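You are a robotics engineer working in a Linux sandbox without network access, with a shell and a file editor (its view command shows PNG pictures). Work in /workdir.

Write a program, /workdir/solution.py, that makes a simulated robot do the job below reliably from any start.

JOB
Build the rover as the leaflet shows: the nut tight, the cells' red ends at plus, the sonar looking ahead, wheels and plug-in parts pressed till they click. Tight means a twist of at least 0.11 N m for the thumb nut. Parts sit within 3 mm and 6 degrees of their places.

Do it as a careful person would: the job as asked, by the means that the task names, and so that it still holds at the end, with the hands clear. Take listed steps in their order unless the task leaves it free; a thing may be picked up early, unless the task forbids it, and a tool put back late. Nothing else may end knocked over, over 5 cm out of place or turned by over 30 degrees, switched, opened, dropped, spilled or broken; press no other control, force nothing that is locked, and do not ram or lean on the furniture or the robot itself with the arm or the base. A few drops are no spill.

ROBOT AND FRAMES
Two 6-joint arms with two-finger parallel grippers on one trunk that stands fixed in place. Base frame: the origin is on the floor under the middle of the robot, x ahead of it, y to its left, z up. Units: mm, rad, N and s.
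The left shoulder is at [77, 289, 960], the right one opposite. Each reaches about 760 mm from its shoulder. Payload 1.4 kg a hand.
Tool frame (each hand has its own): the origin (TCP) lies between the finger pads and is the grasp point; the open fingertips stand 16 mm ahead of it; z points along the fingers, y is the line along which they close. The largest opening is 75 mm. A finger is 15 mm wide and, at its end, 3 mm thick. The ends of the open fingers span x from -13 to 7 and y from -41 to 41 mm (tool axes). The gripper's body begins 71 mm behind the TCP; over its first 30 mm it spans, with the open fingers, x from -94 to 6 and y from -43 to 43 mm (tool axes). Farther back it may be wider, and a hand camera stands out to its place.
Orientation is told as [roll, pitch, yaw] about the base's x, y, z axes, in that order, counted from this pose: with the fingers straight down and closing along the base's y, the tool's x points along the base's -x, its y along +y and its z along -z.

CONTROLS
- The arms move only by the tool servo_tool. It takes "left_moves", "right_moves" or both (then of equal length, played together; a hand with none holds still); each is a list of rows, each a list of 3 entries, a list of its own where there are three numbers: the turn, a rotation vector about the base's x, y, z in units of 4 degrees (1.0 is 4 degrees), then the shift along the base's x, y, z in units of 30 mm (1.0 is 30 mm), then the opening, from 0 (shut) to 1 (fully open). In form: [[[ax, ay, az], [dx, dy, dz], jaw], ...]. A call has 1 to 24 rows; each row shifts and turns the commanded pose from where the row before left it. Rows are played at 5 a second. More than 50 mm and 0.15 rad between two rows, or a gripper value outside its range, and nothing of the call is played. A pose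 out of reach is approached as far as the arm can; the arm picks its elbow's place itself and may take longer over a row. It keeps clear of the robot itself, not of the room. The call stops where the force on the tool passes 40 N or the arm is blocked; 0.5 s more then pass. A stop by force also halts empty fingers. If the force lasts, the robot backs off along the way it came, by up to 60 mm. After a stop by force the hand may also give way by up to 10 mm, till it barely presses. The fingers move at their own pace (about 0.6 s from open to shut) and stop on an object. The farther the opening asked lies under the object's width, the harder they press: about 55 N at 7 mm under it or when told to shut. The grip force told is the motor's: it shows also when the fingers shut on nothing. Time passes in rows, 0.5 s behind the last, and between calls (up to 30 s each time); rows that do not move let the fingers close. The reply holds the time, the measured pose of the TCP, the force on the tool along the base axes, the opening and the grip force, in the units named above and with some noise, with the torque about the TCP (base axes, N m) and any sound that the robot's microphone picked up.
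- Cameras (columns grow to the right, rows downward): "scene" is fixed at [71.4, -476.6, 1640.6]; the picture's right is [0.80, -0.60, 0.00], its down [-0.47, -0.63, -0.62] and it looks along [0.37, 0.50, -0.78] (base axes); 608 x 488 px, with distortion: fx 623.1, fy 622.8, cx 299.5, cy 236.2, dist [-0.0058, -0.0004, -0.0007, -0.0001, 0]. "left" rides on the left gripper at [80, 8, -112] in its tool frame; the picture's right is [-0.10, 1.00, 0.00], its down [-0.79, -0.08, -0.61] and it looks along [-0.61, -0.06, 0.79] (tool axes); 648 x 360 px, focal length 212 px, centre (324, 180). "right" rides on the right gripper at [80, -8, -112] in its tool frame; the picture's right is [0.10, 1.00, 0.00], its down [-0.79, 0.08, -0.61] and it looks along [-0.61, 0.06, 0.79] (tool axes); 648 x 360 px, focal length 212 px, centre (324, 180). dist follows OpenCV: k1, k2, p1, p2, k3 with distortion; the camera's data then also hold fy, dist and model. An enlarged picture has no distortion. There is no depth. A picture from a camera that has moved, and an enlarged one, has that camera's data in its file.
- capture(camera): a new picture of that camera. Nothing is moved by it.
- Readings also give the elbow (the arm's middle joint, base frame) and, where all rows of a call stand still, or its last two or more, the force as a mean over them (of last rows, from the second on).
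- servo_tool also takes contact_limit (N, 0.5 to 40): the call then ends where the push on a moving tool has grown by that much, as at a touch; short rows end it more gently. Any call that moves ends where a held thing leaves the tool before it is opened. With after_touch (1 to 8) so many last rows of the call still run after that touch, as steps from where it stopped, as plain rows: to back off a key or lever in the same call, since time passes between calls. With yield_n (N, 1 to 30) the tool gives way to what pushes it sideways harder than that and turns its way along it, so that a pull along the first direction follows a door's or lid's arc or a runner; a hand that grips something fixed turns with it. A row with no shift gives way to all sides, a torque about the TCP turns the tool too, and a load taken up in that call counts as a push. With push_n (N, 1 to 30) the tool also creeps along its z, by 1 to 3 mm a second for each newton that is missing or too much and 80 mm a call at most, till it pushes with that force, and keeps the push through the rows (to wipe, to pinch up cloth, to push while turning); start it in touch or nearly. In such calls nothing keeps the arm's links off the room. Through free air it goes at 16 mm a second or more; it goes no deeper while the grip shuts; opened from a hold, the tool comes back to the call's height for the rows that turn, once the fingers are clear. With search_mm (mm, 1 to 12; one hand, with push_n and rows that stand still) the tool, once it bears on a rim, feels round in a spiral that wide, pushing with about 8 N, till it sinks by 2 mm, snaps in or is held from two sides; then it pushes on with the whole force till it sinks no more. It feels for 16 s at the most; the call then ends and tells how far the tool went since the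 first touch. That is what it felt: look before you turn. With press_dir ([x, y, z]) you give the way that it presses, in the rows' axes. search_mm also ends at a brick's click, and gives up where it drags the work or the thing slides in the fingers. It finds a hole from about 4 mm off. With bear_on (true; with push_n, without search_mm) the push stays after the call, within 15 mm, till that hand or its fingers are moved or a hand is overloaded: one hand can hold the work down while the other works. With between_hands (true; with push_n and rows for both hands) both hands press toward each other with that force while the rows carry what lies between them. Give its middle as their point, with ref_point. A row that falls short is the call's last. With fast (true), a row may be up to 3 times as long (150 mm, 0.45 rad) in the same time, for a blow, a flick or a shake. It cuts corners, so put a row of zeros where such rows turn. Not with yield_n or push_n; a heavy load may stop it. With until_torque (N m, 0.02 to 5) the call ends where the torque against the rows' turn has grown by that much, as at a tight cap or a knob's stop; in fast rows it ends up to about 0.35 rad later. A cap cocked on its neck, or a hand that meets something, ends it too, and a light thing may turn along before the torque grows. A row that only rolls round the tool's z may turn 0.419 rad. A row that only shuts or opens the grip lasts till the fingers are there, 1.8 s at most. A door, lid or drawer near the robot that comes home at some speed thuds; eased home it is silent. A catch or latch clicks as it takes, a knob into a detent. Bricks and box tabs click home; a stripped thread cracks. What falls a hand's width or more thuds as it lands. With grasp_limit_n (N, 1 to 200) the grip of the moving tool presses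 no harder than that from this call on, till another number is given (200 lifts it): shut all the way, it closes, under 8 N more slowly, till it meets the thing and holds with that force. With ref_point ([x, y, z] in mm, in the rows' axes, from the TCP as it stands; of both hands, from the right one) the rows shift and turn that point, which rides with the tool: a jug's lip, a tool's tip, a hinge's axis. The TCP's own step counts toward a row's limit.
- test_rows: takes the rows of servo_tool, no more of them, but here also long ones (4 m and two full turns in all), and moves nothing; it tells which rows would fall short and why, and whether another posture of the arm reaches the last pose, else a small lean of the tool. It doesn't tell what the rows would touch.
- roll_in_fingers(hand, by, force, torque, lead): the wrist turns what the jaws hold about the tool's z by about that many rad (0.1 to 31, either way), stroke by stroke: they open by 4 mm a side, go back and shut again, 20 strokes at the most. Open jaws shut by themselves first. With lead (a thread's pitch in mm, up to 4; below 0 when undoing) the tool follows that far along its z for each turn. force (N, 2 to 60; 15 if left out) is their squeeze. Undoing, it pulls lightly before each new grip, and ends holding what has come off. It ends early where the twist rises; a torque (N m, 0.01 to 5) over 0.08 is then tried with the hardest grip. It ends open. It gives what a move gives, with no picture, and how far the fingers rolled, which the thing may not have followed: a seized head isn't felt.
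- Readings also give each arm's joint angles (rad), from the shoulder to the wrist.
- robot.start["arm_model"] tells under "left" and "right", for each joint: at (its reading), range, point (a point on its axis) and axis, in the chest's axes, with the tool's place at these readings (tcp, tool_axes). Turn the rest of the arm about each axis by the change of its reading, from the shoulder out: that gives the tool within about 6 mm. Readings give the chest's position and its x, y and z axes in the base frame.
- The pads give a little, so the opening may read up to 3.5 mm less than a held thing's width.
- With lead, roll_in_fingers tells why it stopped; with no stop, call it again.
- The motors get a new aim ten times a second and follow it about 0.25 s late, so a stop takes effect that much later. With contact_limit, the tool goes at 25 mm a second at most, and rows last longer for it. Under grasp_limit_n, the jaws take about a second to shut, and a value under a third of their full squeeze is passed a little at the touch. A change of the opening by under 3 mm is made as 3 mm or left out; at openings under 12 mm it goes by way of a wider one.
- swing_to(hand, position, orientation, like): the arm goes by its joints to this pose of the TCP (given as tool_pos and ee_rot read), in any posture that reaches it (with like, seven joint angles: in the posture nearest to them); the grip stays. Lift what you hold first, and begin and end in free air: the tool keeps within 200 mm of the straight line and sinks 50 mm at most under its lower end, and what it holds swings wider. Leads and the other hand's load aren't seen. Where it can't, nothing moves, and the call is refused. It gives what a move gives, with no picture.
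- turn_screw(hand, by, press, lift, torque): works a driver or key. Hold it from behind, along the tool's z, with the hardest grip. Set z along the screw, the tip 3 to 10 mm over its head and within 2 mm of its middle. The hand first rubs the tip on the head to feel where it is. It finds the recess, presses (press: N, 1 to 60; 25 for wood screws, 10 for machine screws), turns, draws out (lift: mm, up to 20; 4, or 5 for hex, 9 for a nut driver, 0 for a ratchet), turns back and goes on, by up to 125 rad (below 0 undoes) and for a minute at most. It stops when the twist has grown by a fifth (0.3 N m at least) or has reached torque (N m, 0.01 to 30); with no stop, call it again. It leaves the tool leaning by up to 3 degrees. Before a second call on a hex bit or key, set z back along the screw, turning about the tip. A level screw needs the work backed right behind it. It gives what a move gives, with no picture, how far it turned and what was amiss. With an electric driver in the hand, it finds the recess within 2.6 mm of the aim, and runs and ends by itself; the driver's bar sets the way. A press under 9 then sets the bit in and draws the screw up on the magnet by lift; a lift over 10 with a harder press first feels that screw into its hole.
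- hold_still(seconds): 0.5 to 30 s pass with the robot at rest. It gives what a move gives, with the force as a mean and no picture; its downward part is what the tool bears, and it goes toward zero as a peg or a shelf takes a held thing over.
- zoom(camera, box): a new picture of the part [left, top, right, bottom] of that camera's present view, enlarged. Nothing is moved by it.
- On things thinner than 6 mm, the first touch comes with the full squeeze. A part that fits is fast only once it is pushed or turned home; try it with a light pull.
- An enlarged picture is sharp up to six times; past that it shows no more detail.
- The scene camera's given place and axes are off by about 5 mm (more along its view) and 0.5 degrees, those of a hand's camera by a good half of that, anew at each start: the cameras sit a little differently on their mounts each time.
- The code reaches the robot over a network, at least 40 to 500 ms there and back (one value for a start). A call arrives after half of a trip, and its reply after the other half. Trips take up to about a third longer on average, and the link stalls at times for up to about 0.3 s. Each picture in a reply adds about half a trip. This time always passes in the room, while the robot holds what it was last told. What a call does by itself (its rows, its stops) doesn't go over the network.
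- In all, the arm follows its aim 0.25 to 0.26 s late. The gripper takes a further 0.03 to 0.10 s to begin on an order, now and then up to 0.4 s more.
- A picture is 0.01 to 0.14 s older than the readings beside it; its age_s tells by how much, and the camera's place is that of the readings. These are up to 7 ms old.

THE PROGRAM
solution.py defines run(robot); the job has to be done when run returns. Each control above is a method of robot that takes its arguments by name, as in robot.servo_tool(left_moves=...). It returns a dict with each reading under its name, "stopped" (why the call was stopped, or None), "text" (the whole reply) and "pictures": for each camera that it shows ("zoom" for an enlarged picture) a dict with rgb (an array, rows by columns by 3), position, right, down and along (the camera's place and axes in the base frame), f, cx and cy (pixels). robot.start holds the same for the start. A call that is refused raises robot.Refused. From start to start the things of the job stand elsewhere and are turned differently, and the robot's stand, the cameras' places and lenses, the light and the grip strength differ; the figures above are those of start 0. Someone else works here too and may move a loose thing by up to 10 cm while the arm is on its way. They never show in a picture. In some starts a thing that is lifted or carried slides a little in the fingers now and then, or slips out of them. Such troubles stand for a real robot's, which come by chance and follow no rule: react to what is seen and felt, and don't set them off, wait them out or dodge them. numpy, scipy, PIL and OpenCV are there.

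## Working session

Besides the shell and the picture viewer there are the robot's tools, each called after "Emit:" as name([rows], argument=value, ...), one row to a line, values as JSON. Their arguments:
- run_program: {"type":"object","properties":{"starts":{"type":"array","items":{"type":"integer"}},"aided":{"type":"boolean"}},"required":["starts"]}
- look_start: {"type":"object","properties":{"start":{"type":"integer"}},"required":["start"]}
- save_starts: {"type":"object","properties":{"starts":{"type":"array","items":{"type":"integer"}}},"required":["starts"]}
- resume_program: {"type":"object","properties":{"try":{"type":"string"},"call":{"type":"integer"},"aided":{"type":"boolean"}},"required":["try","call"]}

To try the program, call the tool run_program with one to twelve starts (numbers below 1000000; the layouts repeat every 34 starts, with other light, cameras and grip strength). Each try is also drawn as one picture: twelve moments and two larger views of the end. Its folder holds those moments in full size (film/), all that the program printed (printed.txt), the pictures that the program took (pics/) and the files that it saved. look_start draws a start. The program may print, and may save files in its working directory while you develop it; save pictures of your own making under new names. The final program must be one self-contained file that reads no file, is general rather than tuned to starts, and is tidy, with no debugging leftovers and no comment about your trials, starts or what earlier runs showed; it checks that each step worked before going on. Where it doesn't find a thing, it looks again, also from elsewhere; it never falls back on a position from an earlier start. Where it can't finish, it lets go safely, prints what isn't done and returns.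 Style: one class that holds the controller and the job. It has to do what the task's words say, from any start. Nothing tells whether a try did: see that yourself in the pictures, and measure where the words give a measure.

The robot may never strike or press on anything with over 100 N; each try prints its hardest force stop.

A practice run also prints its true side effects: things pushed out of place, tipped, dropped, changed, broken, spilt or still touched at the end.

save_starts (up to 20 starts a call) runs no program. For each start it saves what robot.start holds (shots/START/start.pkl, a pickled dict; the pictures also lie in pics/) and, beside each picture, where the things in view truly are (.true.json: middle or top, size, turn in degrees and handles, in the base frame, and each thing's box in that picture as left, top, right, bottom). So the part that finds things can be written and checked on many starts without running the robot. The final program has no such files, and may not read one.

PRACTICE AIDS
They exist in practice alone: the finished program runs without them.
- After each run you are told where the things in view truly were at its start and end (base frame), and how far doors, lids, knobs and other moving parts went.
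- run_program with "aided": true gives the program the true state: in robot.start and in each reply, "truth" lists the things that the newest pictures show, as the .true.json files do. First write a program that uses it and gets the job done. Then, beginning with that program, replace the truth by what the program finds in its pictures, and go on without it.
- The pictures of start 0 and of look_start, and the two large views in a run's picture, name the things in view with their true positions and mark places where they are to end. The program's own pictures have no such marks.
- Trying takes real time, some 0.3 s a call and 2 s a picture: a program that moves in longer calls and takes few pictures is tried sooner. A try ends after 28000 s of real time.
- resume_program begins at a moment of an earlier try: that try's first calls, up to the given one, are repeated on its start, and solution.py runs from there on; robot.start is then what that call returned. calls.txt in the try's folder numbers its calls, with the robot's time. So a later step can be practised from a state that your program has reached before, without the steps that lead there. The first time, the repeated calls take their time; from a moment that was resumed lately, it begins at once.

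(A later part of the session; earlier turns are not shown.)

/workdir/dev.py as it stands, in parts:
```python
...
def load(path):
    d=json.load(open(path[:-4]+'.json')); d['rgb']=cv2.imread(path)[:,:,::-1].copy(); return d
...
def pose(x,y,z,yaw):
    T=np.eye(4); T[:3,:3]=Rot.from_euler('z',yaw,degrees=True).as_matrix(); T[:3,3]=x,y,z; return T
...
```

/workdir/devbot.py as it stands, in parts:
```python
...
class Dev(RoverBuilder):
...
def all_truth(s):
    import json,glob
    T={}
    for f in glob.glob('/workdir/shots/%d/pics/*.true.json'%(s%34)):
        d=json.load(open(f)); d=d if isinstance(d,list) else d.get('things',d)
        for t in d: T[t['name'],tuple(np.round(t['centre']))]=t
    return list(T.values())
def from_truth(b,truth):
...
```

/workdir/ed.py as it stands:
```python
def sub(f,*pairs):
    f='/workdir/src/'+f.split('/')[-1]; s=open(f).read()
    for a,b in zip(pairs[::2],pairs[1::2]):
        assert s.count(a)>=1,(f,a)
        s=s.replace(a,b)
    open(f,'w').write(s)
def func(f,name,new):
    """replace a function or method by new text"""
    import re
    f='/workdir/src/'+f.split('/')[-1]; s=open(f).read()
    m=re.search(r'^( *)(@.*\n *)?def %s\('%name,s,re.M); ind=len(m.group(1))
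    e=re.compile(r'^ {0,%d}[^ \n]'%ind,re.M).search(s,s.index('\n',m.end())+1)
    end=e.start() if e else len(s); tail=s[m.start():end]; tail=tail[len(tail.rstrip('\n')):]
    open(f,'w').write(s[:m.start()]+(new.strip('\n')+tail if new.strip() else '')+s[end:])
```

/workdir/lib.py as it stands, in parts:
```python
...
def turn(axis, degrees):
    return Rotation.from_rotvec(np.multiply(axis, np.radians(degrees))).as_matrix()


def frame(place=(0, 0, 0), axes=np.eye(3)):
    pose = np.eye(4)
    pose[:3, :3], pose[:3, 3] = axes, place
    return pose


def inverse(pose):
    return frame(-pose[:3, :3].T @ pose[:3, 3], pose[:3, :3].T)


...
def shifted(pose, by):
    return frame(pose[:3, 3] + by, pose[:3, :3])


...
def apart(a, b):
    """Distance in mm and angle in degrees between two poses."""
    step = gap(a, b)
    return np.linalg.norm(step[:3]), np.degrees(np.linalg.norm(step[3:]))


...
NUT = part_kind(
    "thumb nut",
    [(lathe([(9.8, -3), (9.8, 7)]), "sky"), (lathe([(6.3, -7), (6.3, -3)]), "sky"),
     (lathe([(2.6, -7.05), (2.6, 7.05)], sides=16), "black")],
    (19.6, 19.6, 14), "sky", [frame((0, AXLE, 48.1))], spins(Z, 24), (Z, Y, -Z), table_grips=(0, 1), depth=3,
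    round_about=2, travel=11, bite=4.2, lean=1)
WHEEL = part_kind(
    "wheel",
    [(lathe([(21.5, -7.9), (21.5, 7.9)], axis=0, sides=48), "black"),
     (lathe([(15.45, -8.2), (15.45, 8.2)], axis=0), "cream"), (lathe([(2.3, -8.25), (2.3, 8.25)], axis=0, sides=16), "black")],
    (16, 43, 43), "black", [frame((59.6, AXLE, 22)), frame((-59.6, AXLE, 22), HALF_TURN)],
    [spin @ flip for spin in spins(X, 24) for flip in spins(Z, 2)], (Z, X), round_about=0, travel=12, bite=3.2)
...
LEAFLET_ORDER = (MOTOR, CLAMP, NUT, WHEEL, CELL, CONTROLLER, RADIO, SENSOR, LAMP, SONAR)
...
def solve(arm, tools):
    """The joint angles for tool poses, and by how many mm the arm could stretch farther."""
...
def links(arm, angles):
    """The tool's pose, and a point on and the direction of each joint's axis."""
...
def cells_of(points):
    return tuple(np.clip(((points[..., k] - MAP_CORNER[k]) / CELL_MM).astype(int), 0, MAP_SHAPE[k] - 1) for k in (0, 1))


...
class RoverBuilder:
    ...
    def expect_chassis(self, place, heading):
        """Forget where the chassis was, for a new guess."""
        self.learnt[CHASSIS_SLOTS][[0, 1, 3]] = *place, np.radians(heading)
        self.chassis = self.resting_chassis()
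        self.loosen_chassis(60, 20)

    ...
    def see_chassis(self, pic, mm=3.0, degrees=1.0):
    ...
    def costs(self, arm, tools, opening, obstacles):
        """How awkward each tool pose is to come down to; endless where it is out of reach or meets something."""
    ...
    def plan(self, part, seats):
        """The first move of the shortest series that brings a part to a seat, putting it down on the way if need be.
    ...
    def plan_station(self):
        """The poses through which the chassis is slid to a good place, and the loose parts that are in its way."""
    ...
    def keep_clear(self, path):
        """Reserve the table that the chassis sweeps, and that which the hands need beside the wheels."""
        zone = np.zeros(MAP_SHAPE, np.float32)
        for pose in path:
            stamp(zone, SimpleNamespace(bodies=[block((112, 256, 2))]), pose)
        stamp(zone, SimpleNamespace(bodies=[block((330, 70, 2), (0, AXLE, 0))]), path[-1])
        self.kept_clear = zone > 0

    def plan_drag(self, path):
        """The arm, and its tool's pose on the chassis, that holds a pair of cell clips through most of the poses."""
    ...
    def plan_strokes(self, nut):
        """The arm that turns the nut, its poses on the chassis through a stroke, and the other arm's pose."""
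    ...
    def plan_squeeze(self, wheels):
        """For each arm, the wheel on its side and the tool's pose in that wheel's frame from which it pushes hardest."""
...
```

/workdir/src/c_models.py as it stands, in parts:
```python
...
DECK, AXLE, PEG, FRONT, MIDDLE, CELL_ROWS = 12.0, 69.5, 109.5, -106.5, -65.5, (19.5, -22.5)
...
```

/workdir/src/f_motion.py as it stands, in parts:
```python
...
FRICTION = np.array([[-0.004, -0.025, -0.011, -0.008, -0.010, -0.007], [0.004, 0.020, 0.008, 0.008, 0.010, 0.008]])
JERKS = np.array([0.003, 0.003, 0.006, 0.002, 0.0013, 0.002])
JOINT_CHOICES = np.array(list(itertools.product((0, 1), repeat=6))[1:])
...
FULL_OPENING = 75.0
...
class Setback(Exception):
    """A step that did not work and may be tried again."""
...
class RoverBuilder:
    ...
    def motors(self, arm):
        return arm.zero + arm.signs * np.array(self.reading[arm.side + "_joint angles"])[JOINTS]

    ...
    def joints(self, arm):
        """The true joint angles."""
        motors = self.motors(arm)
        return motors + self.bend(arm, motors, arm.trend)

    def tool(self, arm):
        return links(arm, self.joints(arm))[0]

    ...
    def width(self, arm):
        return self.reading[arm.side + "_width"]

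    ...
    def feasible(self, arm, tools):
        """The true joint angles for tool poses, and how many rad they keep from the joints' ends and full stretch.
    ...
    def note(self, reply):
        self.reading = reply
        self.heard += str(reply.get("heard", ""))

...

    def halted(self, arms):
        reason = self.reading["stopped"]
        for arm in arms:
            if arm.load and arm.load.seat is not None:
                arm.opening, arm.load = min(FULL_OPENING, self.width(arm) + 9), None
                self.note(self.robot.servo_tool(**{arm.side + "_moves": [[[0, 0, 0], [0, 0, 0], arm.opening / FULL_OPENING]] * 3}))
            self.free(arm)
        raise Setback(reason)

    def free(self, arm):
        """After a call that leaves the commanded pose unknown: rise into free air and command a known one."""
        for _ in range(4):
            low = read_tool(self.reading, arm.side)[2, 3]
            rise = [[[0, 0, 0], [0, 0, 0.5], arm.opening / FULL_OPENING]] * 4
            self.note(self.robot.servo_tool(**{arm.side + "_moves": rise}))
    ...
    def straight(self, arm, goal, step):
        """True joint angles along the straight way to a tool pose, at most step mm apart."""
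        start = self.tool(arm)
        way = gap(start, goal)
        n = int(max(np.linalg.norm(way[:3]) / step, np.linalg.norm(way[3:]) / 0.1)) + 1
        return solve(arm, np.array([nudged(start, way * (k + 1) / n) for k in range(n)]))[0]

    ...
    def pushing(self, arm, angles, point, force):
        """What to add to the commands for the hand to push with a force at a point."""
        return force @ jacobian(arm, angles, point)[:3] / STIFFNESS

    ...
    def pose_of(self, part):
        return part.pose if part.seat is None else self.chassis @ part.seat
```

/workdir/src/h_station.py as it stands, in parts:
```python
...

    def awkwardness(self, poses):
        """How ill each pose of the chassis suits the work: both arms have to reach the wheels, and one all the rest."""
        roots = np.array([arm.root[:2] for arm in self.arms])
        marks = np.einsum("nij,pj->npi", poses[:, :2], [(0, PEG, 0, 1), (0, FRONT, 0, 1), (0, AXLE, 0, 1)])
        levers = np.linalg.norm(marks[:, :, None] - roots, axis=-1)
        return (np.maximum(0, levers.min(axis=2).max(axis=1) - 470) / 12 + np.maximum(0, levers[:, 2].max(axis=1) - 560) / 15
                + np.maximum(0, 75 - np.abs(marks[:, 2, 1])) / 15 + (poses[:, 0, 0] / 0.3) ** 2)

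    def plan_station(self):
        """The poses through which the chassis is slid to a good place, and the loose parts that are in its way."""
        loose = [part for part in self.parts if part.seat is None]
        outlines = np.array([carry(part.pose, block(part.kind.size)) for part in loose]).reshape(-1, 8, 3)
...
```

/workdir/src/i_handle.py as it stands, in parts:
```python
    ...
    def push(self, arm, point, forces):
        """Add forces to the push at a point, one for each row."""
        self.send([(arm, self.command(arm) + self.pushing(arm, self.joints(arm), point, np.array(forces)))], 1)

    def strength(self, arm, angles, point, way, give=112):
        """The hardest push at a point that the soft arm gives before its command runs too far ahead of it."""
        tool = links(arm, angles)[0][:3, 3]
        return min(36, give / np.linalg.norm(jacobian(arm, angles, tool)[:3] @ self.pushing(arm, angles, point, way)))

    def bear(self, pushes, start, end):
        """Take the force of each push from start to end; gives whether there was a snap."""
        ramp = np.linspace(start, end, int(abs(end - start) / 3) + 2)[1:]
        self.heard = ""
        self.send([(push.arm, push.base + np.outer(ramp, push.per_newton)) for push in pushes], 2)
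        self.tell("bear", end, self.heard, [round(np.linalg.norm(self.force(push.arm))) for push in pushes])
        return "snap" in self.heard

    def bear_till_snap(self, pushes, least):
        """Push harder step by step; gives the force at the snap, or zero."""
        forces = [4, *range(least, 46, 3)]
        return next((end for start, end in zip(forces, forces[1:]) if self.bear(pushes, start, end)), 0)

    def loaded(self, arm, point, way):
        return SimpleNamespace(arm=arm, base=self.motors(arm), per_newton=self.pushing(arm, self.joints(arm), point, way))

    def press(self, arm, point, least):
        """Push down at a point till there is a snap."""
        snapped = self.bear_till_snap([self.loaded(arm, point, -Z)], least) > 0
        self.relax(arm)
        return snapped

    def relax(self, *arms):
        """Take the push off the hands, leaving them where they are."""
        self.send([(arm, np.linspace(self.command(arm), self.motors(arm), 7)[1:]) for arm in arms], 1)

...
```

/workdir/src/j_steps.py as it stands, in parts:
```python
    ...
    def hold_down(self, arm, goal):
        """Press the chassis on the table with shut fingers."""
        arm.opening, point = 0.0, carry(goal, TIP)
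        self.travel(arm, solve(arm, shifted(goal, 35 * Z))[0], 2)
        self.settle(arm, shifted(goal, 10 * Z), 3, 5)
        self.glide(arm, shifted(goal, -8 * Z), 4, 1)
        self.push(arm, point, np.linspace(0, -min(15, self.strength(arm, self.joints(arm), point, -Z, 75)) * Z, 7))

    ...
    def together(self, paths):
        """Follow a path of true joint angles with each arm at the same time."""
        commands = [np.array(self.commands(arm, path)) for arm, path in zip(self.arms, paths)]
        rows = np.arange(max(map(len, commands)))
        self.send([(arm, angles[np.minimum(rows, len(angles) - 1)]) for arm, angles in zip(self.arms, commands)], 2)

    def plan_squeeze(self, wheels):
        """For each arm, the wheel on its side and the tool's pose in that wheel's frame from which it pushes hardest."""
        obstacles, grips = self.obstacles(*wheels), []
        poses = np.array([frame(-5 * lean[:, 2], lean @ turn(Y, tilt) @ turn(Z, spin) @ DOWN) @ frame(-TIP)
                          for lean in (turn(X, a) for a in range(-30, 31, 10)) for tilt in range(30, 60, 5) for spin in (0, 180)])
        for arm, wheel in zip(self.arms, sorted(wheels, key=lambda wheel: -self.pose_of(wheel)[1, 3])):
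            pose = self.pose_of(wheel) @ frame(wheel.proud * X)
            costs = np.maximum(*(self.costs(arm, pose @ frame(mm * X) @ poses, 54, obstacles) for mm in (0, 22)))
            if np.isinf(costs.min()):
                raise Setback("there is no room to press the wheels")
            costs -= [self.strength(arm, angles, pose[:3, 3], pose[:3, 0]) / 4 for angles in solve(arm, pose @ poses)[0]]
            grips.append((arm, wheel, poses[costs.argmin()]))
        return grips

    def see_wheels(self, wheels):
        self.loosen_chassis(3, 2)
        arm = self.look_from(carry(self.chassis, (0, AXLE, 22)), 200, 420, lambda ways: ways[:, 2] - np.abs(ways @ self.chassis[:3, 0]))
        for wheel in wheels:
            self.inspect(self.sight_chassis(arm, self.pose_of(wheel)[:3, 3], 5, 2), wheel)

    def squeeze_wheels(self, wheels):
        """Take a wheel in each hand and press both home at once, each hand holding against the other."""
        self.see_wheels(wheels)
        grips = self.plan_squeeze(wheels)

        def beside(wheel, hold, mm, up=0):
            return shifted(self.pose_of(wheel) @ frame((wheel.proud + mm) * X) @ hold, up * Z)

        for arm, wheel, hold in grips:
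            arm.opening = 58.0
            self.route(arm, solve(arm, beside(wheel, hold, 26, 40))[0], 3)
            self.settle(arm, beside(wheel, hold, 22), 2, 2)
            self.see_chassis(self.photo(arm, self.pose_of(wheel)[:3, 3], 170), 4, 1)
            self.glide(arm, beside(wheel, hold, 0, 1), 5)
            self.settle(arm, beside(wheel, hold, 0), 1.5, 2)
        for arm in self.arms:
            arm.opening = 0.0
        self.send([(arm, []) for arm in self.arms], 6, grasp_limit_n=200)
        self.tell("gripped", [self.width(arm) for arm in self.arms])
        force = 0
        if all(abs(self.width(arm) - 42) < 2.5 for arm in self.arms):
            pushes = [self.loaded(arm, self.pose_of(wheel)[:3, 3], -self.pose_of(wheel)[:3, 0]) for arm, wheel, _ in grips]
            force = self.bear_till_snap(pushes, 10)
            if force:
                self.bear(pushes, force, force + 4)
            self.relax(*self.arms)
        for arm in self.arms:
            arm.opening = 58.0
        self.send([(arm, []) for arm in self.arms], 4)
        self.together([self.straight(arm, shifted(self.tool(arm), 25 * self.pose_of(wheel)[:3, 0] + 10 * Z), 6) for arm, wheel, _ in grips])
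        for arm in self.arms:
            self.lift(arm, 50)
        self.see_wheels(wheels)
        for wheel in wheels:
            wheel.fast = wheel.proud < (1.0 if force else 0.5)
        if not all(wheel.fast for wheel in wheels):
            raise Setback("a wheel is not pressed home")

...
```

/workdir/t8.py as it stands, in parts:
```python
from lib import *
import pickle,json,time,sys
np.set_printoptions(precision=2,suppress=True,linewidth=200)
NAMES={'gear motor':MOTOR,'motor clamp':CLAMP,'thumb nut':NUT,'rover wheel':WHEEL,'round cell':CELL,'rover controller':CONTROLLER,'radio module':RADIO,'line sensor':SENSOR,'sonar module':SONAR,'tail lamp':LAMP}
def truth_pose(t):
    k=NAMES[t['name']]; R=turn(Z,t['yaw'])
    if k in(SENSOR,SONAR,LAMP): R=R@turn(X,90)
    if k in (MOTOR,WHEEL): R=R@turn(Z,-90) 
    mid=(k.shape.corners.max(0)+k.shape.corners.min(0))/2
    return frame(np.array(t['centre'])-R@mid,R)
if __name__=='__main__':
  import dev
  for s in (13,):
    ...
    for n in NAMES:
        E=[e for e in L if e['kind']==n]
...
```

```bash
cd /workdir; cat src/g_see.py src/g_survey.py
```

```text
    # ------------------------------------------------------------ looking

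    def photo(self, arm, point, span):
        """An enlarged picture that shows about span mm round a point."""
        camera = self.tool(arm) @ self.mount(arm)
        local = carry(inverse(camera), point)
        half = arm.lens.size / 2 / np.clip(arm.lens.size[1] * local[2] / (arm.lens.f * span), 1, 6)
        middle = np.clip(pixels(arm.lens, local), half, arm.lens.size - half)
        return self.snap(arm, np.r_[middle - half, middle + half])

    def snap(self, arm, box):
        reply = self.robot.zoom(camera=arm.side, box=[int(round(side)) for side in box])
        self.reading = {**self.reading, **reply}
        pic = picture(reply["pictures"]["zoom"])
        pic.arm, pic.motors, pic.trend = arm, self.motors(arm), arm.trend
        pic.fingers = finger_shape(round(self.width(arm) + (1.5 if arm.load else 0), 1))
        self.place_camera(pic)
        return pic

    def place_camera(self, pic):
        pic.joints = pic.motors + self.bend(pic.arm, pic.motors, pic.trend)
        pic.tool = links(pic.arm, pic.joints)[0]
        pic.pose = pic.tool @ self.mount(pic.arm)

    def scenery(self, pic, without=None):
        """All known things but one, with their poses in the camera's axes."""
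        things = [(pic.fingers, pic.tool)] + ([] if without is CHASSIS else [(CHASSIS, self.chassis)])
        for part in self.parts:
            if part is not without:
                holder = next((arm for arm in self.arms if arm.load is part), None)
                things.append((part.kind.shape, self.tool(holder) @ part.held if holder else self.pose_of(part)))
        return [(body, inverse(pic.pose) @ pose) for body, pose in things]

    def match(self, pic, body, pose, others, mm, degrees, axes=np.eye(3), seek=0.0, turns=(0,)):
        """Fit a shape that is guessed to within so many mm and degrees.

        It is first sought up to seek mm off in the picture, with each of the turns about the vertical.
        """
        start = guess = inverse(pic.pose) @ pose
        if seek:
            tries = [slide(pic, body, inverse(pic.pose) @ nudged(pose, np.r_[0, 0, 0, np.radians(by) * Z]), others, seek,
                           max(0.7, seek / 35)) for by in turns]
            start = max(tries, key=lambda tried: tried[1])[0]
        reaches = (5, 3, 3, 2, 1.2, 0.7, 0.5, 0.4)[0 if len(turns) > 1 else 2:]
        weight = spread(mm, degrees, pic.pose[:3, :3].T @ axes)
        result = fit(pic, body, start, others, guess, weight, reaches)
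        for _ in range(10):
            if not 0.2 < result.score < 0.68:
                break
            jolt = self.random.multivariate_normal(np.zeros(6), np.linalg.inv(weight + spread(1.3, 5)))
            result = max(result, fit(pic, body, nudged(result.pose, jolt), others, guess, weight, (1.2, 0.7, 0.5, 0.4)),
                         key=lambda fitted: fitted.score)
        result.local, result.pose = result.pose, pic.pose @ result.pose
        return result

    def update(self, residual, noise):
        """Kalman step on what is learnt; residual() gives what a measurement misses by, and the slopes of that."""
        prior = self.learnt.copy()
        for _ in range(4):
            miss, slopes_ = residual()
            miss, total = miss + slopes_ @ (self.learnt - prior), slopes_ @ self.doubt @ slopes_.T + noise
            gain = np.linalg.solve(total, slopes_ @ self.doubt).T
            self.adopt(prior + gain @ miss)
        if miss @ np.linalg.solve(total, miss) > 45:
            self.adopt(prior)
            return False
        self.doubt -= gain @ total @ gain.T
        return True

    def learn_mount(self, arm):
        """Find where the camera sits on the hand from the outline of the fingers."""
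        for _ in range(2):
            pic = self.photo(arm, carry(self.tool(arm), (0, 0, -12)), 85)
            seen = self.match(pic, pic.fingers, pic.tool, [], 4, 0.4, seek=9)
            if seen.score > 0.55:
                break
        else:
            return False
        mount = inverse(seen.local)
        lever = swayed(mount[:3, :3], mount[:3, 3])
        noise = lever @ np.linalg.inv(seen.weight + spread(10, 2)) @ lever.T + np.linalg.inv(spread(0.2, 0.05))
        return self.update(lambda: (gap(self.mount(arm), mount), np.eye(len(self.learnt))[arm.mount_slots]), noise)

    def resting_chassis(self):
        *place, heading = self.learnt[CHASSIS_SLOTS]
        return frame(place, turn(Z, np.degrees(heading)))

    def loosen_chassis(self, mm, degrees):
        self.doubt[[60, 61, 63], [60, 61, 63]] += np.array([mm, mm, np.radians(degrees)]) ** 2

    def expect_chassis(self, place, heading):
        """Forget where the chassis was, for a new guess."""
        self.learnt[CHASSIS_SLOTS][[0, 1, 3]] = *place, np.radians(heading)
        self.chassis = self.resting_chassis()
        self.loosen_chassis(60, 20)

    def learn_from_chassis(self, pic, seen):
        """The chassis lies flat on the table, so each sight of it tells how the arm's readings err."""
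        arm = pic.arm

        def residual():
            self.place_camera(pic)
            pose, slopes_ = pic.pose @ seen.local, np.zeros((6, len(self.learnt)))
            slopes_[:, arm.joint_slots] = jacobian(arm, pic.joints, pose[:3, 3]) @ bends(arm, pic.motors, pic.trend)
            slopes_[:, arm.mount_slots] = swayed(pic.tool[:3, :3], pose[:3, 3] - pic.pose[:3, 3])
            slopes_[:, arm.base_slots] = swayed(np.eye(3), pose[:3, 3] - carry(arm.base, arm.root))
            slopes_[:, CHASSIS_SLOTS] = -np.eye(6)[:, [0, 1, 2, 5]]
            return gap(pose, self.resting_chassis()), slopes_

        both, wobble = np.kron(np.eye(2), pic.pose[:3, :3]), 0.0012 * jacobian(arm, pic.joints, seen.pose[:3, 3])
        noise = both @ np.linalg.inv(seen.weight / 2 + spread(50, 20)) @ both.T + wobble @ wobble.T
        noise += np.linalg.inv(spread(0.2, 0.05))
        if not self.update(residual, noise):
            self.loosen_chassis(100, 60)
            self.update(residual, noise)
        self.place_camera(pic)
        self.chassis = pic.pose @ seen.local

    def see_chassis(self, pic, mm=3.0, degrees=1.0):
        others = self.scenery(pic, CHASSIS)
        seen = self.match(pic, CHASSIS, self.chassis, others, mm, degrees, seek=2.5 * mm,
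                          turns=3 * np.arange(-(degrees // 2), degrees // 2 + 1))
        if seen.score > 0.6 and seen.count > 150:
            self.learn_from_chassis(pic, seen)
            return True
        return False

    def sight_chassis(self, arm, point, mm=3.0, degrees=1.0, span=130):
        """Look at the chassis round a point; gives the picture."""
        for more in (1, 3):
            pic = self.photo(arm, point, span * more ** 0.5)
            if self.see_chassis(pic, mm * more, degrees * more):
                return pic
        raise Setback("the chassis is not where it was")

    def viewpoints(self, arm, target, near, far, count=4000):
        """Joint angles and camera poses, drawn at random, from which a point is seen clear of the fingers."""
        draw = self.random.uniform
        axes = Rotation.from_euler("ZYX", draw((-180, -50, -20), (180, 50, 20), (count, 3)), degrees=True).as_matrix() @ DOWN
        mount = self.mount(arm)
        sight = np.einsum("nij,nj->ni", axes @ mount[:3, :3], unit(draw((-0.3, -0.55, 1), (0.3, -0.3, 1), (count, 3))))
        tools = np.tile(np.eye(4), (count, 1, 1))
        tools[:, :3, :3], tools[:, :3, 3] = axes, target - sight * draw(near, far, (count, 1)) - axes @ mount[:3, 3]
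        angles, room = self.feasible(arm, tools)
        good = (room > 0.2) & (sight[:, 2] < -0.3) & (tools[:, 0, 3] > 230) & (np.abs(angles[:, 0]) < 1.15)
        good[good] = headroom(grown(self.heights(), 20), tools[good], np.vstack(hand_points(FULL_OPENING))) > 30
        return angles[good], tools[good] @ mount

    def look_from(self, target, near, far, merit):
        """Bring a camera to where it sees a target from the way, of those it can, that has the most merit; gives the arm."""
        options = []
        for arm in self.arms:
            angles, cameras = self.viewpoints(arm, target, near, far)
            marks = (merit(unit(cameras[:, :3, 3] - target)) - 0.06 * np.abs(angles - self.joints(arm)).max(axis=1)
                     - np.linalg.norm(cameras[:, :3, 3] - target, axis=1) / 2000)
            options += [(marks.max(), arm, angles[marks.argmax()])] if len(marks) else []
        if not options:
            raise Setback("a place on the table cannot be looked at")
        _, arm, angles = max(options, key=lambda option: option[0])
        self.travel(arm, angles, 3)
        return arm

    def look_down(self, target):
        return self.look_from(target, 170, 420, lambda ways: ways[:, 2])

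    def calibrate(self, arm, views=6):
        """Look at the chassis in postures that differ in every joint."""
        taken, seen = [], 0
        for _ in range(views + 4):
            angles, cameras = self.viewpoints(arm, self.chassis[:3, 3], 220, 420)
            steep = unit(cameras[:, :3, 3] - self.chassis[:3, 3])[:, 2] > 0.55
            novelty = np.min([np.linalg.norm((angles - old) * (1, 1.5, 1, 1.5, 1.5, 0.6), axis=1) for old in taken]
                             or [-np.linalg.norm(angles - FOLDED, axis=1)], axis=0)
            taken.append(angles[np.argmax(np.minimum(novelty, 1.2) + 9 * steep - 0.2 * np.abs(angles - self.joints(arm)).max(axis=1))])
            self.travel(arm, taken[-1], 3)
            rough = np.sqrt(self.doubt[arm.joint_slots, arm.joint_slots][3, 3]) * 400 + 3
            pic = self.photo(arm, self.chassis[:3, 3], 260)
            if self.see_chassis(pic, rough, rough / 4):
                seen += 1
                self.learn_tint(pic)
            if seen == views:
                break
        return seen >= 3

    # ------------------------------------------------------------ finding things

    def overlook(self, arm, ahead, aside):
        """Go to a high pose from which the table is seen round a place."""
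        side = np.sign(arm.root[1])
        tilt = np.clip((ahead - 360) / 6, 5, 35)
        place = (270 + 2 * tilt, side * np.clip(side * aside, 20, 460), self.table() + 335)
        self.travel(arm, solve(arm, frame(place, turn(Y, -tilt) @ DOWN))[0], 3)

    def spot_chassis(self, arm):
        """Look for the yellow deck in all that a hand's camera sees."""
        pic = self.snap(arm, np.r_[0, 0, arm.lens.size])
        red, yellow, _ = np.moveaxis(tints(pic), -1, 0)
        for points, area in blobs(pic, (yellow > 0.85) & (red > 0.05) & (red < 0.5), self.table() + DECK, 16)[:3]:
            if area < 2500 or not 200 < np.median(points[:, 0]) < 800:
                continue
            middle, (first, second), degrees = cv2.minAreaRect(points[:, :2].astype(np.float32))
            close = self.photo(arm, np.r_[middle, self.table()], 300)
            for heading in degrees + 90 * (first > second) + np.array([0, 180]):
                self.expect_chassis(middle, heading)
                if self.see_chassis(close, 25, 9):
                    return True
        return False

    def find_chassis(self):
        for ahead, aside in ((480, 100), (480, -100), (400, 250), (400, -250), (560, 200), (560, -200)):
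            arm = self.arms[aside < 0]
            self.overlook(arm, ahead, aside)
            if self.spot_chassis(arm):
                return
        raise Setback("the chassis is nowhere to be seen")

    def learn_tint(self, pic):
        """The table's colour in this camera, from beside the chassis."""
        uv = self.random.uniform(0, 1, (20000, 2)) * pic.size
        beyond = (np.abs(carry(inverse(self.chassis), on_plane(pic, uv, self.table()))[:, :2]) - (50, 122)).max(axis=1)
        u, v = uv[(beyond > 10) & (beyond < 70)].astype(int).T
        samples = tints(pic)[v, u]
        pic.arm.table_tint = commonest_tint(samples, np.median(samples, axis=0))

    def size_up(self, pic, kind, place, ups, leaning=False):
        """The best fit of a kind of part that rests near a place with one of the axes up."""
        others, tries = self.scenery(pic), []
        leans = [np.zeros(3), X, Y, -X, -Y][:5 if leaning else 1]
        for up, lean in itertools.product(ups, leans):
            ways = len(variants(kind, lying(kind, up, place, 0)))
            for heading in np.arange(0, 360 / ways, 15):
                pose = nudged(lying(kind, up, place, heading), np.r_[4 * Z * lean.any(), 0.35 * lean])
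                tries.append((*slide(pic, kind.shape, inverse(pic.pose) @ pose, others, 0.4 * kind.size.max() + 6, 1.0), pose))
        fits = []
        for local, _, pose in sorted(tries, key=lambda tried: -tried[1])[:10 if leaning else 4]:
            pose[:3, 3] = on_plane(pic, pixels(pic, local[:3, 3]), pose[2, 3])
            fits.append(self.match(pic, kind.shape, pose, others, *((5, 12) if leaning else ((10, 10, 2.5), (0.7, 0.7, 12)))))
        return max(fits, key=lambda seen: seen.score)

    def clues(self, pic, kind):
        """Places on the table, not taken by known things, that show about as much of a kind's colour as it has."""
        places, table, wood = [], painted(pic, "table"), painted(pic, "wood")
        areas = np.prod(kind.size) / kind.size
        ring = np.array([turn(Z, a)[0] for a in range(0, 360, 15)]) * (0.6 * kind.size.max() + 8)
        for points, area in blobs(pic, painted(pic, kind.paint), self.table() + np.median(kind.size) / 2, 3):
            place = points.mean(axis=0)
            local = carry(inverse(pic.pose), np.vstack([place, place + ring]))
            uv = pixels(pic, local[1:])
            u, v = uv[within(pic, uv, 0)].astype(int).T
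            if (0.15 * areas.min() < area < 1.3 * np.linalg.norm(areas) and 200 < place[0] < 800
                    and np.linalg.norm(local[0]) < 650 and (table | wood)[v, u].sum() > 5
                    and np.isinf(cast(self.scenery(pic), np.zeros(3), unit(local[:1]))[0][0])):
                places.append(np.r_[place[:2], self.table() + BOARD * (wood[v, u].sum() > table[v, u].sum())])
        return places

    def missing(self):
        return [kind for kind in SEARCH_ORDER if sum(part.kind is kind for part in self.parts) < len(kind.seats)]

    def gather(self, pic, any_way):
        """Take a closer look at whatever in a picture could be a missing part."""
        for kind in self.missing():
            for place in self.clues(pic, kind):
                if kind not in self.missing() or any(np.linalg.norm(self.pose_of(part)[:2, 3] - place[:2]) < 12 for part in self.parts):
                    continue
                close = self.photo(pic.arm, place + 8 * Z, 70 + kind.size.max())
                for ups in (kind.rests[:1], kind.rests[1:])[:1 + any_way]:
                    seen = self.size_up(close, kind, place, ups)
                    self.tell("clue", kind, close, seen)
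                    if seen.score > kind.likeness + 0.08:
                        self.parts.append(Part(kind, tidied(kind, seen.pose), place[2] - self.table()))
                        break

    def oddities(self, pic, kind):
        """The pixels of the chassis that show no deck where it should be bare, or a kind's colour where nothing has it."""
        uv = 3 * np.indices(pic.size // 3).T + 1.5
        paints = cast(self.scenery(pic), np.zeros(3), rays_at(pic, uv).reshape(-1, 3))[1].reshape(uv.shape[:2])
        unlike = np.abs(PALETTE - PALETTE[PAINT[kind.paint]]).max(axis=1) > 50
        unlike[[PAINT["table"], PAINT["finger"], PAINT["unsure"]]] = False
        deck, other = (cv2.resize(cv2.erode(mask.astype(np.uint8), np.ones((3, 3))), pic.size, interpolation=cv2.INTER_NEAREST) > 0
                       for mask in (paints == PAINT["deck"], unlike[paints]))
        return (deck & ~painted(pic, "gold")) | (other & painted(pic, kind.paint))

    def gather_strays(self, arm):
        """Find the missing parts that have come to lie on the chassis."""
        pic = self.sight_chassis(arm, self.chassis[:3, 3], 4, 2, 220)
        for kind in self.missing():
            height = self.table() + DECK + 3
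            for points, area in blobs(pic, self.oddities(pic, kind), height + np.median(kind.size) / 2, 4)[:2]:
                if kind in self.missing() and area > 0.2 * np.prod(kind.size) / kind.size.max():
                    place = np.r_[points.mean(axis=0)[:2], height]
                    close = self.sight_chassis(arm, place, span=80 + kind.size.max())
                    seen = self.size_up(close, kind, place, kind.rests, leaning=True)
                    self.tell("clue", kind, close, seen)
                    if seen.score > kind.likeness + 0.08:
                        self.parts.append(Part(kind, tidied(kind, seen.pose)))

    def scan(self, arm, any_way=False):
        """Note the bare table and the wheel rest, and find missing parts, in what a camera sees beyond its fingers."""
        (width, height), places = arm.lens.size, MAP_PLACES + self.table() * Z
        for left in (0, 0.45 * width):
            pic = self.snap(arm, (left, 0, left + 0.55 * width, 0.55 * height))
            local = carry(inverse(pic.pose), places)
            uv = pixels(pic, local)
            shown = within(pic, uv, 1) & (local[..., 2] > 50) & (np.linalg.norm(local, axis=-1) < 800)
            on_deck = carry(inverse(self.chassis), on_plane(pic, uv[shown], self.table() + DECK / 2))
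            shown[shown] = (np.abs(on_deck[:, :2]) > (62, 135)).any(axis=1)
            u, v = uv[shown].astype(int).T
            for paint, known in (("table", self.bare), ("wood", self.wood)):
                known[shown] |= cv2.morphologyEx(painted(pic, paint).astype(np.uint8), cv2.MORPH_OPEN, np.ones((5, 5)))[v, u] > 0
            self.gather(pic, any_way)

    def chart(self):
        """Guess how high all else stands: the wider a patch that is not seen to be flat, the higher."""
        known = np.zeros(MAP_SHAPE, np.float32)
        for body, pose in [(CHASSIS, self.chassis)] + [(part.kind.shape, self.pose_of(part)) for part in self.parts]:
            stamp(known, body, pose)
        self.bare = joined(self.bare | (grown(known, 16) > 0), [self.chassis[:3, 3]])
        board = cv2.morphologyEx(self.wood.astype(np.uint8), cv2.MORPH_OPEN, np.ones((4, 4)))
        board = cv2.morphologyEx(board, cv2.MORPH_CLOSE, np.ones((25, 25))) > 0
        self.board |= joined(board, [part.pose[:3, 3] for part in self.parts if part.floor == BOARD and part.seat is None])
        behind = np.maximum.accumulate(self.bare, axis=0) | (MAP_PLACES[..., 0] > 500)
        width = cv2.distanceTransform((behind & ~self.bare & ~(self.board & self.wood)).astype(np.uint8), cv2.DIST_L2, 3) * CELL_MM
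        cone = np.minimum(3.5 * np.maximum(width - 3, 0), np.where(MAP_PLACES[..., 0] > 480, 300, 100))
        self.ground = np.maximum(cone, BOARD * self.board).astype(np.float32)
        self.bare &= ~self.board

    def survey(self):
        ahead, aside = self.chassis[:2, 3]
        for arm in self.arms[::-1]:
            for farther, wider in ((60, 90), (-70, 270)):
                self.overlook(arm, ahead + farther, aside + wider * np.sign(arm.root[1]))
                self.scan(arm)
        self.chart()
```

```bash
cd /workdir; for r in 054 055; do echo == $r; grep -h -E "bear|heard|gripped|inspect wheel" runs/${r}_start0/log.txt | awk '$1<1800' | sed 's/  */ /g' | cut -c1-110 | tail -18; done; grep -n "WHEEL\b\|kind(" src/c_models.py | cut -c1-220; grep -n "^[A-Z_, ]* = " src/c_models.py | cut -c1-200
```

```text
== 054
1610.2 inspect wheel 0.89 387 [ 3.6 -0.6 -0.6 0. 1.8 0.1] loose [ 4.2 -0.6 -1.4] sw 0.20 d 181
1615.0 inspect wheel 0.94 392 [-1. -0.7 -0.1 -0. 0.2 0.1] loose [-1.3 -0.7 -1.2] sw 0.14 d 264
1615.0 inspect wheel 0.70 408 [ 3.4 -0.5 -0. -0.1 1.1 -0.1] loose [ 3.5 -0.5 -0.5] sw 0.07 d 263
1657.4 gripped [42.1, 42.5]
1659.2 bear 10 [7, 8]
1660.9 bear 13 [10, 11]
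1662.6 bear 16 [13, 14]
1664.3 bear 19 [15, 18]
1666.1 bear 22 [18, 19]
1667.7 bear 25 [21, 21]
1669.3 heard snap
1669.3 bear 28 snap [23, 24]
1671.0 bear 32 [27, 29]
1691.2 inspect wheel 0.91 271 [ 0.1 -0.3 -0.1 -0.1 -0.2 -0. ] loose [ 0. -0.4 -0.6] sw 0.09 d 217
1691.2 inspect wheel 0.83 343 [ 0.2 -0.4 -0.1 0.1 -0.2 0.6] loose [ 0.3 -0.4 -0.4] sw 0.14 d 224
== 055
1703.5 inspect wheel 0.93 376 [ 3.4 -0.6 -0.5 -0.1 3. -0. ] loose [ 3.8 -0.6 -0.9] sw 0.13 d 176
1708.5 inspect wheel 0.94 177 [-1. -0. -0. -0. 0.3 -0.3] loose [-1. -0. -0.2] sw 0.07 d 220
1708.5 inspect wheel 0.73 423 [ 3.4 -0.6 -0.2 -0.1 1.9 -0.4] loose [ 3.6 -0.5 -0.9] sw 0.10 d 220
1750.8 gripped [42.5, 42.5]
1752.7 bear 10 [7, 8]
1754.3 bear 13 [10, 12]
1756.0 bear 16 [13, 13]
1757.6 bear 19 [16, 16]
1759.3 bear 22 [18, 20]
1761.0 bear 25 [21, 22]
1762.7 heard snap
1762.7 bear 28 snap [23, 25]
1764.3 bear 32 [27, 28]
1785.2 inspect wheel 0.95 327 [ 0.2 -0.4 -0.2 -0.1 0.4 -0. ] loose [ 0.1 -0.3 -0.8] sw 0.10 d 213
1785.2 inspect wheel 0.80 348 [ 0.4 -0.5 -0.1 -0.1 -0.1 0.1] loose [ 0.5 -0.4 -0.4] sw 0.14 d 216
39:def part_kind(name, solids, size, paint, seats, alike, rests, rim=0.0, grips=(1,), table_grips=(0, 1, 2), depth=6.0,
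55:MOTOR = part_kind(
62:CLAMP = part_kind(
67:NUT = part_kind(
73:WHEEL = part_kind(
79:CELL = part_kind(
85:CONTROLLER = part_kind(
88:RADIO = part_kind(
91:SENSOR = part_kind(
95:LAMP = part_kind(
101:SONAR = part_kind(
107:LEAFLET_ORDER = (MOTOR, CLAMP, NUT, WHEEL, CELL, CONTROLLER, RADIO, SENSOR, LAMP, SONAR)
108:SEARCH_ORDER = (CELL, WHEEL, MOTOR, CLAMP, CONTROLLER, RADIO, NUT, LAMP, SONAR, SENSOR)
4:DECK, AXLE, PEG, FRONT, MIDDLE, CELL_ROWS = 12.0, 69.5, 109.5, -106.5, -65.5, (19.5, -22.5)
5:BOARD = 6.0
52:CHASSIS = shape(chassis_solids())
53:HALF_TURN = turn(Z, 180)
55:MOTOR = part_kind(
62:CLAMP = part_kind(
67:NUT = part_kind(
73:WHEEL = part_kind(
79:CELL = part_kind(
85:CONTROLLER = part_kind(
88:RADIO = part_kind(
91:SENSOR = part_kind(
95:LAMP = part_kind(
101:SONAR = part_kind(
107:LEAFLET_ORDER = (MOTOR, CLAMP, NUT, WHEEL, CELL, CONTROLLER, RADIO, SENSOR, LAMP, SONAR)
108:SEARCH_ORDER = (CELL, WHEEL, MOTOR, CLAMP, CONTROLLER, RADIO, NUT, LAMP, SONAR, SENSOR)
112:TIP = np.array([-0.5, 0, 15.6])
113:HAND_SPHERES = np.array([(-5, 0, 2, 20), (-20, 0, -32, 34), (-44, 0, -125, 36), (88, 0, -122, 24), (45, 0, -125, 20)]
```

```bash
cd /workdir; cat > /tmp/e.py <<'E'
from ed import *
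sub('f_motion.py','JERKS = np.array','LEADS = np.array([0.175, 0.175, 0.175, 0.48, 0.48, 0.48])\nJERKS = np.array')
func('f_motion.py','halted','''
    def halted(self, arms):
        """After a stop: let go of whatever is part of the rover, and get clear of it."""
        reason = self.reading["stopped"]
        fixed = [arm for arm in self.arms if arm.opening < self.width(arm) - 3 and (not arm.load or arm.load.seat is not None)]
        for arm in fixed:
            arm.opening, arm.load = min(FULL_OPENING, self.width(arm) + 12), None
        if fixed:
            self.note(self.robot.servo_tool(**{arm.side + "_moves": [[[0, 0, 0], [0, 0, 0], arm.opening / FULL_OPENING]] * 4
                                               for arm in fixed}))
        for arm in arms:
            self.free(arm)
        raise Setback(reason)
''')
func('i_handle.py','strength','''
    def strength(self, arm, angles, point, way):
        """The hardest push at a point before a joint's command runs too far ahead of it, or out of its range."""
        leads = np.outer(np.arange(1, 44), self.pushing(arm, angles, point, way))
        borne = (np.abs(leads) < LEADS).all(axis=1) & (self.feasible(arm, links(arm, angles + leads)[0])[1] > 0.02)
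        return np.logical_and.accumulate(borne).sum()
''')
func('i_handle.py','bear_till_snap','''
    def bear_till_snap(self, pushes, start, least):
        """Push harder step by step, as far as the arms can; gives the force at the snap, or zero."""
        most = min(push.most for push in pushes)
        forces = [start, *range(least, most, 3), most]
        return next((end for start, end in zip(forces, forces[1:]) if self.bear(pushes, start, end)), 0)
''')
func('i_handle.py','loaded','''
    def loaded(self, arm, point, way):
        angles = self.joints(arm)
        return SimpleNamespace(arm=arm, base=self.motors(arm), per_newton=self.pushing(arm, angles, point, way),
                               most=self.strength(arm, angles, point, way))
''')
sub('i_handle.py','self.bear_till_snap([self.loaded(arm, point, -Z)], least) > 0','self.bear_till_snap([self.loaded(arm, point, -Z)], 4, least) > 0')
sub('j_steps.py','-min(15, self.strength(arm, self.joints(arm), point, -Z, 75)) * Z','-min(15, 0.67 * self.strength(arm, self.joints(arm), point, -Z)) * Z')
sub('j_steps.py','''            force = self.bear_till_snap(pushes, 10)
            if force:
                self.bear(pushes, force, force + 4)
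            self.relax(*self.arms)
''','''            force = self.bear_till_snap(pushes, 4, 10)
            if force:
                self.bear(pushes, force, min(force + 5, *(push.most for push in pushes)))
            for _ in range(2):
                self.relax(*self.arms)
            # A light pull draws out a wheel that has not clicked.
            part_hands(2, 0)
''')
sub('j_steps.py','''        self.together([self.straight(arm, shifted(self.tool(arm), 25 * self.pose_of(wheel)[:3, 0] + 10 * Z), 6) for arm, wheel, _ in grips])
''','''        part_hands(25, 10)
''')
sub('j_steps.py','''        for arm, wheel, hold in grips:
            arm.opening = 58.0
            self.route''','''        def part_hands(mm, up):
            self.together([self.straight(arm, shifted(self.tool(arm), mm * self.pose_of(wheel)[:3, 0] + up * Z), 6)
                           for arm, wheel, _ in grips])

        for arm, wheel, hold in grips:
            arm.opening = 58.0
            self.route''')
sub('j_steps.py','''        for wheel in wheels:
            wheel.fast = wheel.proud < (1.0 if force else 0.5)
        if not all(wheel.fast for wheel in wheels):
            raise Setback("a wheel is not pressed home")
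''','''        if sum(wheel.proud for wheel in wheels) > (1.0 if force else 0.6):
            raise Setback("a wheel is not pressed home")
        for wheel in wheels:
            wheel.fast = True
''')
sub('j_steps.py','''            costs -= [self.strength(arm, angles, pose[:3, 3], pose[:3, 0]) / 4 for angles in solve(arm, pose @ poses)[0]]
''','''            for k in np.flatnonzero(np.isfinite(costs)):
                costs[k] -= min(40, self.strength(arm, solve(arm, pose @ poses[k])[0], pose[:3, 3], -pose[:3, 0])) / 4
''')
func('h_station.py','awkwardness','''
    def awkwardness(self, poses):
        """How ill each pose of the chassis suits the work: both arms have to press the wheels, and one all the rest."""
        roots = np.array([arm.root[:2] for arm in self.arms])
        marks = np.einsum("nij,pj->npi", poses[:, :2], [(0, PEG, 0, 1), (0, FRONT, 0, 1), (0, AXLE, 0, 1)])
        spans = marks[:, :, None] - roots
        levers, sideways = np.linalg.norm(spans, axis=-1), np.abs(np.einsum("nai,ni->na", spans[:, 2], poses[:, :2, 1]))
        excess = np.c_[levers[:, 0].min(axis=1) - 470, levers[:, 1].min(axis=1) - 420, levers[:, 2].max(axis=1) - 560,
                       sideways.max(axis=1) - 365, 75 - np.abs(marks[:, 2, 1])]
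        return np.maximum(0, excess).sum(axis=1) / 12 + (poses[:, 0, 0] / 0.3) ** 2
''')
sub('g_survey.py','''            for heading in degrees + 90 * (first > second) + np.array([0, 180]):
                self.expect_chassis(middle, heading)
                if self.see_chassis(close, 25, 9):
                    return True
''','''            for heading in degrees + 90 * (first > second) + np.array([0, 180]):
                before = self.chassis, self.learnt.copy()
                self.expect_chassis(middle, heading)
                if self.see_chassis(close, 25, 9):
                    return True
                self.chassis, self.learnt = before
''')
E
PYTHONPATH=. python3 /tmp/e.py && python3 build.py && cat t14.py; sed -n 36,110p src/c_models.py
```

```text
from devbot import *
import pickle,time,sys
class R:
    start=pickle.load(open('shots/0/start.pkl','rb'))
for s in map(int,sys.argv[1:]):
    t0=time.time(); b=Dev(R); from_truth(b,all_truth(s)); b.bare[cells_of(np.array([250,0]))[0]:cells_of(np.array([720,0]))[0],150:650]=True; b.bare&=b.ground<1
    path,W=b.plan_station(); b.keep_clear(path); out=['%d %s %d t%.0f'%(s,path[-1][:2,3],np.degrees(np.arctan2(path[-1][1,0],path[-1][0,0])),time.time()-t0)]
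    try:
        for p in W: p.pose=b.plan(p,[]).goal; out.append('-'+p.kind.name[-4:])
        arm,hold,pp=b.plan_drag(path); out.append('drag %s %d/%d'%(arm.side[0],len(pp),len(path))); b.chassis=path[-1]; b.keep_clear([b.chassis])
    except Setback as e: out.append(str(e).upper())
    for k in LEAFLET_ORDER:
        for p in [p for p in b.parts if p.kind is k]:
            seats=[x for x in k.seats if not any(q.seat is not None and q.kind is k and apart(q.seat,x)[0]<5 for q in b.parts)]; o=k.name[-4:]+':'; t=time.time()
            try:
                for _ in range(6):
                    m=b.plan(p,seats); o+=m.arm.side[0]
                    if m.seating: p.seat=inverse(b.chassis)@m.goal; o+='%d'%m.hold.tilts[1] if m.hold.tilts[1]>12 else ''; break
                    p.pose=m.goal
            except Setback: o+='FAIL'; p.seat=seats[0]
            out.append(o+('(%.0fs)'%(time.time()-t) if time.time()-t>4 else ''))
        if k is NUT:
            try: b.plan_strokes(p); out.append('[%d %d]'%(b.facts[1],b.facts[3]))
            except Setback: out.append('NOSTROKE')
        if k is WHEEL:
            P=b.plan_squeeze(); out.append(str(P and [round(b.strength(p.arm,solve(p.arm,p.tool)[0],p.point,p.way)) for p in P]))
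    print(*out,'%.0fs'%(time.time()-t0),flush=True)
    return [turn(axis, 360 * k / count) for k in range(count)]


def part_kind(name, solids, size, paint, seats, alike, rests, rim=0.0, grips=(1,), table_grips=(0, 1, 2), depth=6.0,
              round_about=None, travel=None, bite=2.3, push=0, likeness=0.5, lean=25):
    """A kind of part, with z up when it is mounted and its origin in the middle of the box that the fingers take.

    alike are the turns that leave it the same, rests the axes that can be up when it lies on the table, and rim is
    how far its seat reaches up its sides. It is held along one of grips for mounting, else along one of table_grips,
    with the fingertips up to depth past its middle.
    """
    return SimpleNamespace(name=name, shape=shape(solids, 0.6), size=np.array(size, float), paint=paint, seats=seats,
                           alike=alike, rests=rests, rim=rim, grips=grips, table_grips=table_grips, depth=depth,
                           round_about=round_about, travel=travel or rim, bite=bite, push=push, likeness=likeness, lean=lean)


CHASSIS = shape(chassis_solids())
HALF_TURN = turn(Z, 180)

MOTOR = part_kind(
    "gear motor",
    [(block((24, 20, 20), (-7, 0, 0), 2), "steel"), (block((14, 20, 20), (12, 0, 0), 1), "gold"),
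     (lathe([(3.8, 19), (3.8, 24.7)], axis=0, sides=16), "steel"),
     (lathe([(1.9, 24.7), (1.9, 35.5), (1, 37)], axis=0, sides=16), "steel")],
    (38, 20, 20), "gold", [frame((27, AXLE, 22)), frame((-27, AXLE, 22), HALF_TURN)], spins(X, 4), (Z, X),
    rim=5.5, table_grips=(1, 2), likeness=0.36)
CLAMP = part_kind(
    "motor clamp",
    [(plate(58, 27, 2.2, -2.65, 6.45), "red"), (lathe([(2.9, -2.7), (2.9, 6.5)], sides=16), "black")]
    + [(block((13.7, 3, 3.8), (x, y, -4.55)), "red") for x in (-20, 20) for y in (-12, 12)],
    (58, 27, 12.9), "red", [frame((0, AXLE, 34.65))], spins(Z, 2), (Z, Y, -Z, X), depth=3, travel=20, bite=5)
NUT = part_kind(
    "thumb nut",
    [(lathe([(9.8, -3), (9.8, 7)]), "sky"), (lathe([(6.3, -7), (6.3, -3)]), "sky"),
     (lathe([(2.6, -7.05), (2.6, 7.05)], sides=16), "black")],
    (19.6, 19.6, 14), "sky", [frame((0, AXLE, 48.1))], spins(Z, 24), (Z, Y, -Z), table_grips=(0, 1), depth=3,
    round_about=2, travel=11, bite=4.2, lean=1)
WHEEL = part_kind(
    "wheel",
    [(lathe([(21.5, -7.9), (21.5, 7.9)], axis=0, sides=48), "black"),
     (lathe([(15.45, -8.2), (15.45, 8.2)], axis=0), "cream"), (lathe([(2.3, -8.25), (2.3, 8.25)], axis=0, sides=16), "black")],
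    (16, 43, 43), "black", [frame((59.6, AXLE, 22)), frame((-59.6, AXLE, 22), HALF_TURN)],
    [spin @ flip for spin in spins(X, 24) for flip in spins(Z, 2)], (Z, X), round_about=0, travel=12, bite=3.2)
CELL = part_kind(
    "cell",
    [(lathe([(8.9, -32.5), (8.9, 19.6)], axis=0), "green"), (lathe([(8.9, 19.6), (8.9, 31.5)], axis=0), "red"),
     (lathe([(4, 31.5), (4, 32.5)], axis=0, sides=16), "steel")],
    (65, 18, 18), "green", [frame((0, y, 21)) for y in CELL_ROWS], spins(X, 24), (Z, X, -X), depth=5,
    round_about=0, travel=14, push=12)
CONTROLLER = part_kind(
    "controller", [(block((44, 28, 16), bevel=1.8), "blue")],
    (44, 28, 16), "blue", [frame((-20, MIDDLE, 20))], spins(Z, 2), (Z, Y, X, -Z), rim=5, grips=(0, 1), push=16)
RADIO = part_kind(
    "radio", [(block((18, 24, 16), bevel=1.8), "purple")],
    (18, 24, 16), "purple", [frame((31, MIDDLE, 20))], spins(Z, 2), (Z, Y, X, -Z), rim=5, grips=(0, 1), push=16)
SENSOR = part_kind(
    "line sensor", [(block((14, 14, 26), bevel=1.8), "black")],
    (14, 14, 26), "black", [frame((x, FRONT, 25)) for x in (37, -37)], spins(Z, 4), (Y, Z, -Z), rim=7.5,
    depth=3, push=12)
LAMP = part_kind(
    "tail lamp",
    [(lathe([(7.8, -17.5), (7.8, -5.6)]), "black"),
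     (lathe([(7.8, -5.6), (7.8, 10.3), (6.25, 14.15), (5.4, 15.6), (1, 17.5)]), "orange")],
    (15.6, 15.6, 35), "orange", [frame((0, PEG, 29.5))], spins(Z, 24), (Y, Z), depth=3, round_about=2, travel=11,
    bite=4.2, push=12)
SONAR = part_kind(
    "sonar",
    [(block((36, 12, 28), bevel=1.8), "cream")]
    + [(lathe([(6.8, -14), (6.8, -6)], (x, 0, 4.4), axis=1, sides=24), "steel") for x in (-8.8, 8.8)],
    (36, 12, 28), "cream", [frame((0, FRONT, 26))], spins(Z, 1), (Y, Z, -Y, -Z, X, -X), rim=6, grips=(0,),
    table_grips=(0, 2), depth=1, push=12, likeness=0.44)
LEAFLET_ORDER = (MOTOR, CLAMP, NUT, WHEEL, CELL, CONTROLLER, RADIO, SENSOR, LAMP, SONAR)
SEARCH_ORDER = (CELL, WHEEL, MOTOR, CLAMP, CONTROLLER, RADIO, NUT, LAMP, SONAR, SENSOR)

# ---------------------------------------------------------------- the hand
```

```bash
cd /workdir; cat > t14.py <<'E'
from devbot import *
import pickle,time,sys
class R:
    start=pickle.load(open('shots/0/start.pkl','rb'))
for s in map(int,sys.argv[1:]):
    t0=time.time(); b=Dev(R); from_truth(b,all_truth(s)); b.bare[cells_of(np.array([250,0]))[0]:cells_of(np.array([720,0]))[0],150:650]=True; b.bare&=b.ground<1
    path,W=b.plan_station(); b.keep_clear(path); out=['%d %s %d'%(s,path[-1][:2,3],np.degrees(np.arctan2(path[-1][1,0],path[-1][0,0])))]
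    try:
        for p in W: p.pose=b.plan(p,[]).goal; out.append('-'+p.kind.name[-4:])
        arm,hold,pp=b.plan_drag(path); out.append('drag %s %d/%d'%(arm.side[0],len(pp),len(path)))
    except Setback as e: out.append(str(e).upper())
    b.chassis=path[-1]; b.keep_clear([b.chassis])
    for k in LEAFLET_ORDER:
        for p in sorted([p for p in b.parts if p.kind is k],key=lambda p:p.pose[0,3]):
            seats=[x for x in k.seats if not any(q.seat is not None and q.kind is k and apart(q.seat,x)[0]<5 for q in b.parts)]; o=k.name[-3:]+':'; t=time.time()
            if k is WHEEL: seats=[x@frame(axes=turn(X,d)) for x in seats for d in (0,-15,15)]
            try:
                for _ in range(6):
                    m=b.plan(p,seats); o+=m.arm.side[0]
                    if m.seating:
                        p.seat=min(k.seats,key=lambda l:apart(l,inverse(b.chassis)@m.goal)[0]); o+='%d'%m.hold.tilts[1] if m.hold.tilts[1]>12 else ''
                        if k.push:
                            st=b.strength(m.arm,solve(m.arm,m.goal@m.hold.pose)[0],m.goal[:3,3],-Z); o+='<%d>'%st if st<35 else ''
                        break
                    p.pose=m.goal; p.floor=0.
            except Setback: o+='FAIL'; p.seat=min(k.seats,key=lambda l:apart(l,seats[0])[0])
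            if len(o)>5: out.append(o+('(%.0fs)'%(time.time()-t) if time.time()-t>8 else ''))
        if k is NUT:
            try: b.plan_strokes(p); out.append('[%d %d]'%(b.facts[1],b.facts[3]))
            except Setback: out.append('NOSTROKE')
        if k is WHEEL:
            try: out.append(str([int(b.strength(a,solve(a,b.pose_of(w)@h)[0],b.pose_of(w)[:3,3],-b.pose_of(w)[:3,0])) for a,w,h in b.plan_squeeze([p for p in b.parts if p.kind is k])]))
            except Setback: out.append('NOSQUEEZE')
    print(*out,'%.0fs'%(time.time()-t0),flush=True)
E
OMP_NUM_THREADS=1 timeout 200 python3 t14.py 0 && (OMP_NUM_THREADS=1 nohup python3 t14.py $(seq 1 33) > t14.out 2>&1 &) ; grep -n " 1505\.[0-9] s" runs/056_start0/calls.txt
```

```text
0 [380. 110.] -89 -otor - nut drag l 19/19 tor:r18 [16 64] eel:ll eel:ll [36, 36] ler:r<29> dio:r<32> sor:rrr<34> sor:rl amp:rl<31> nar:ll 7s
805:805 1505.4 s servo_tool
806:806 1505.8 s zoom
```

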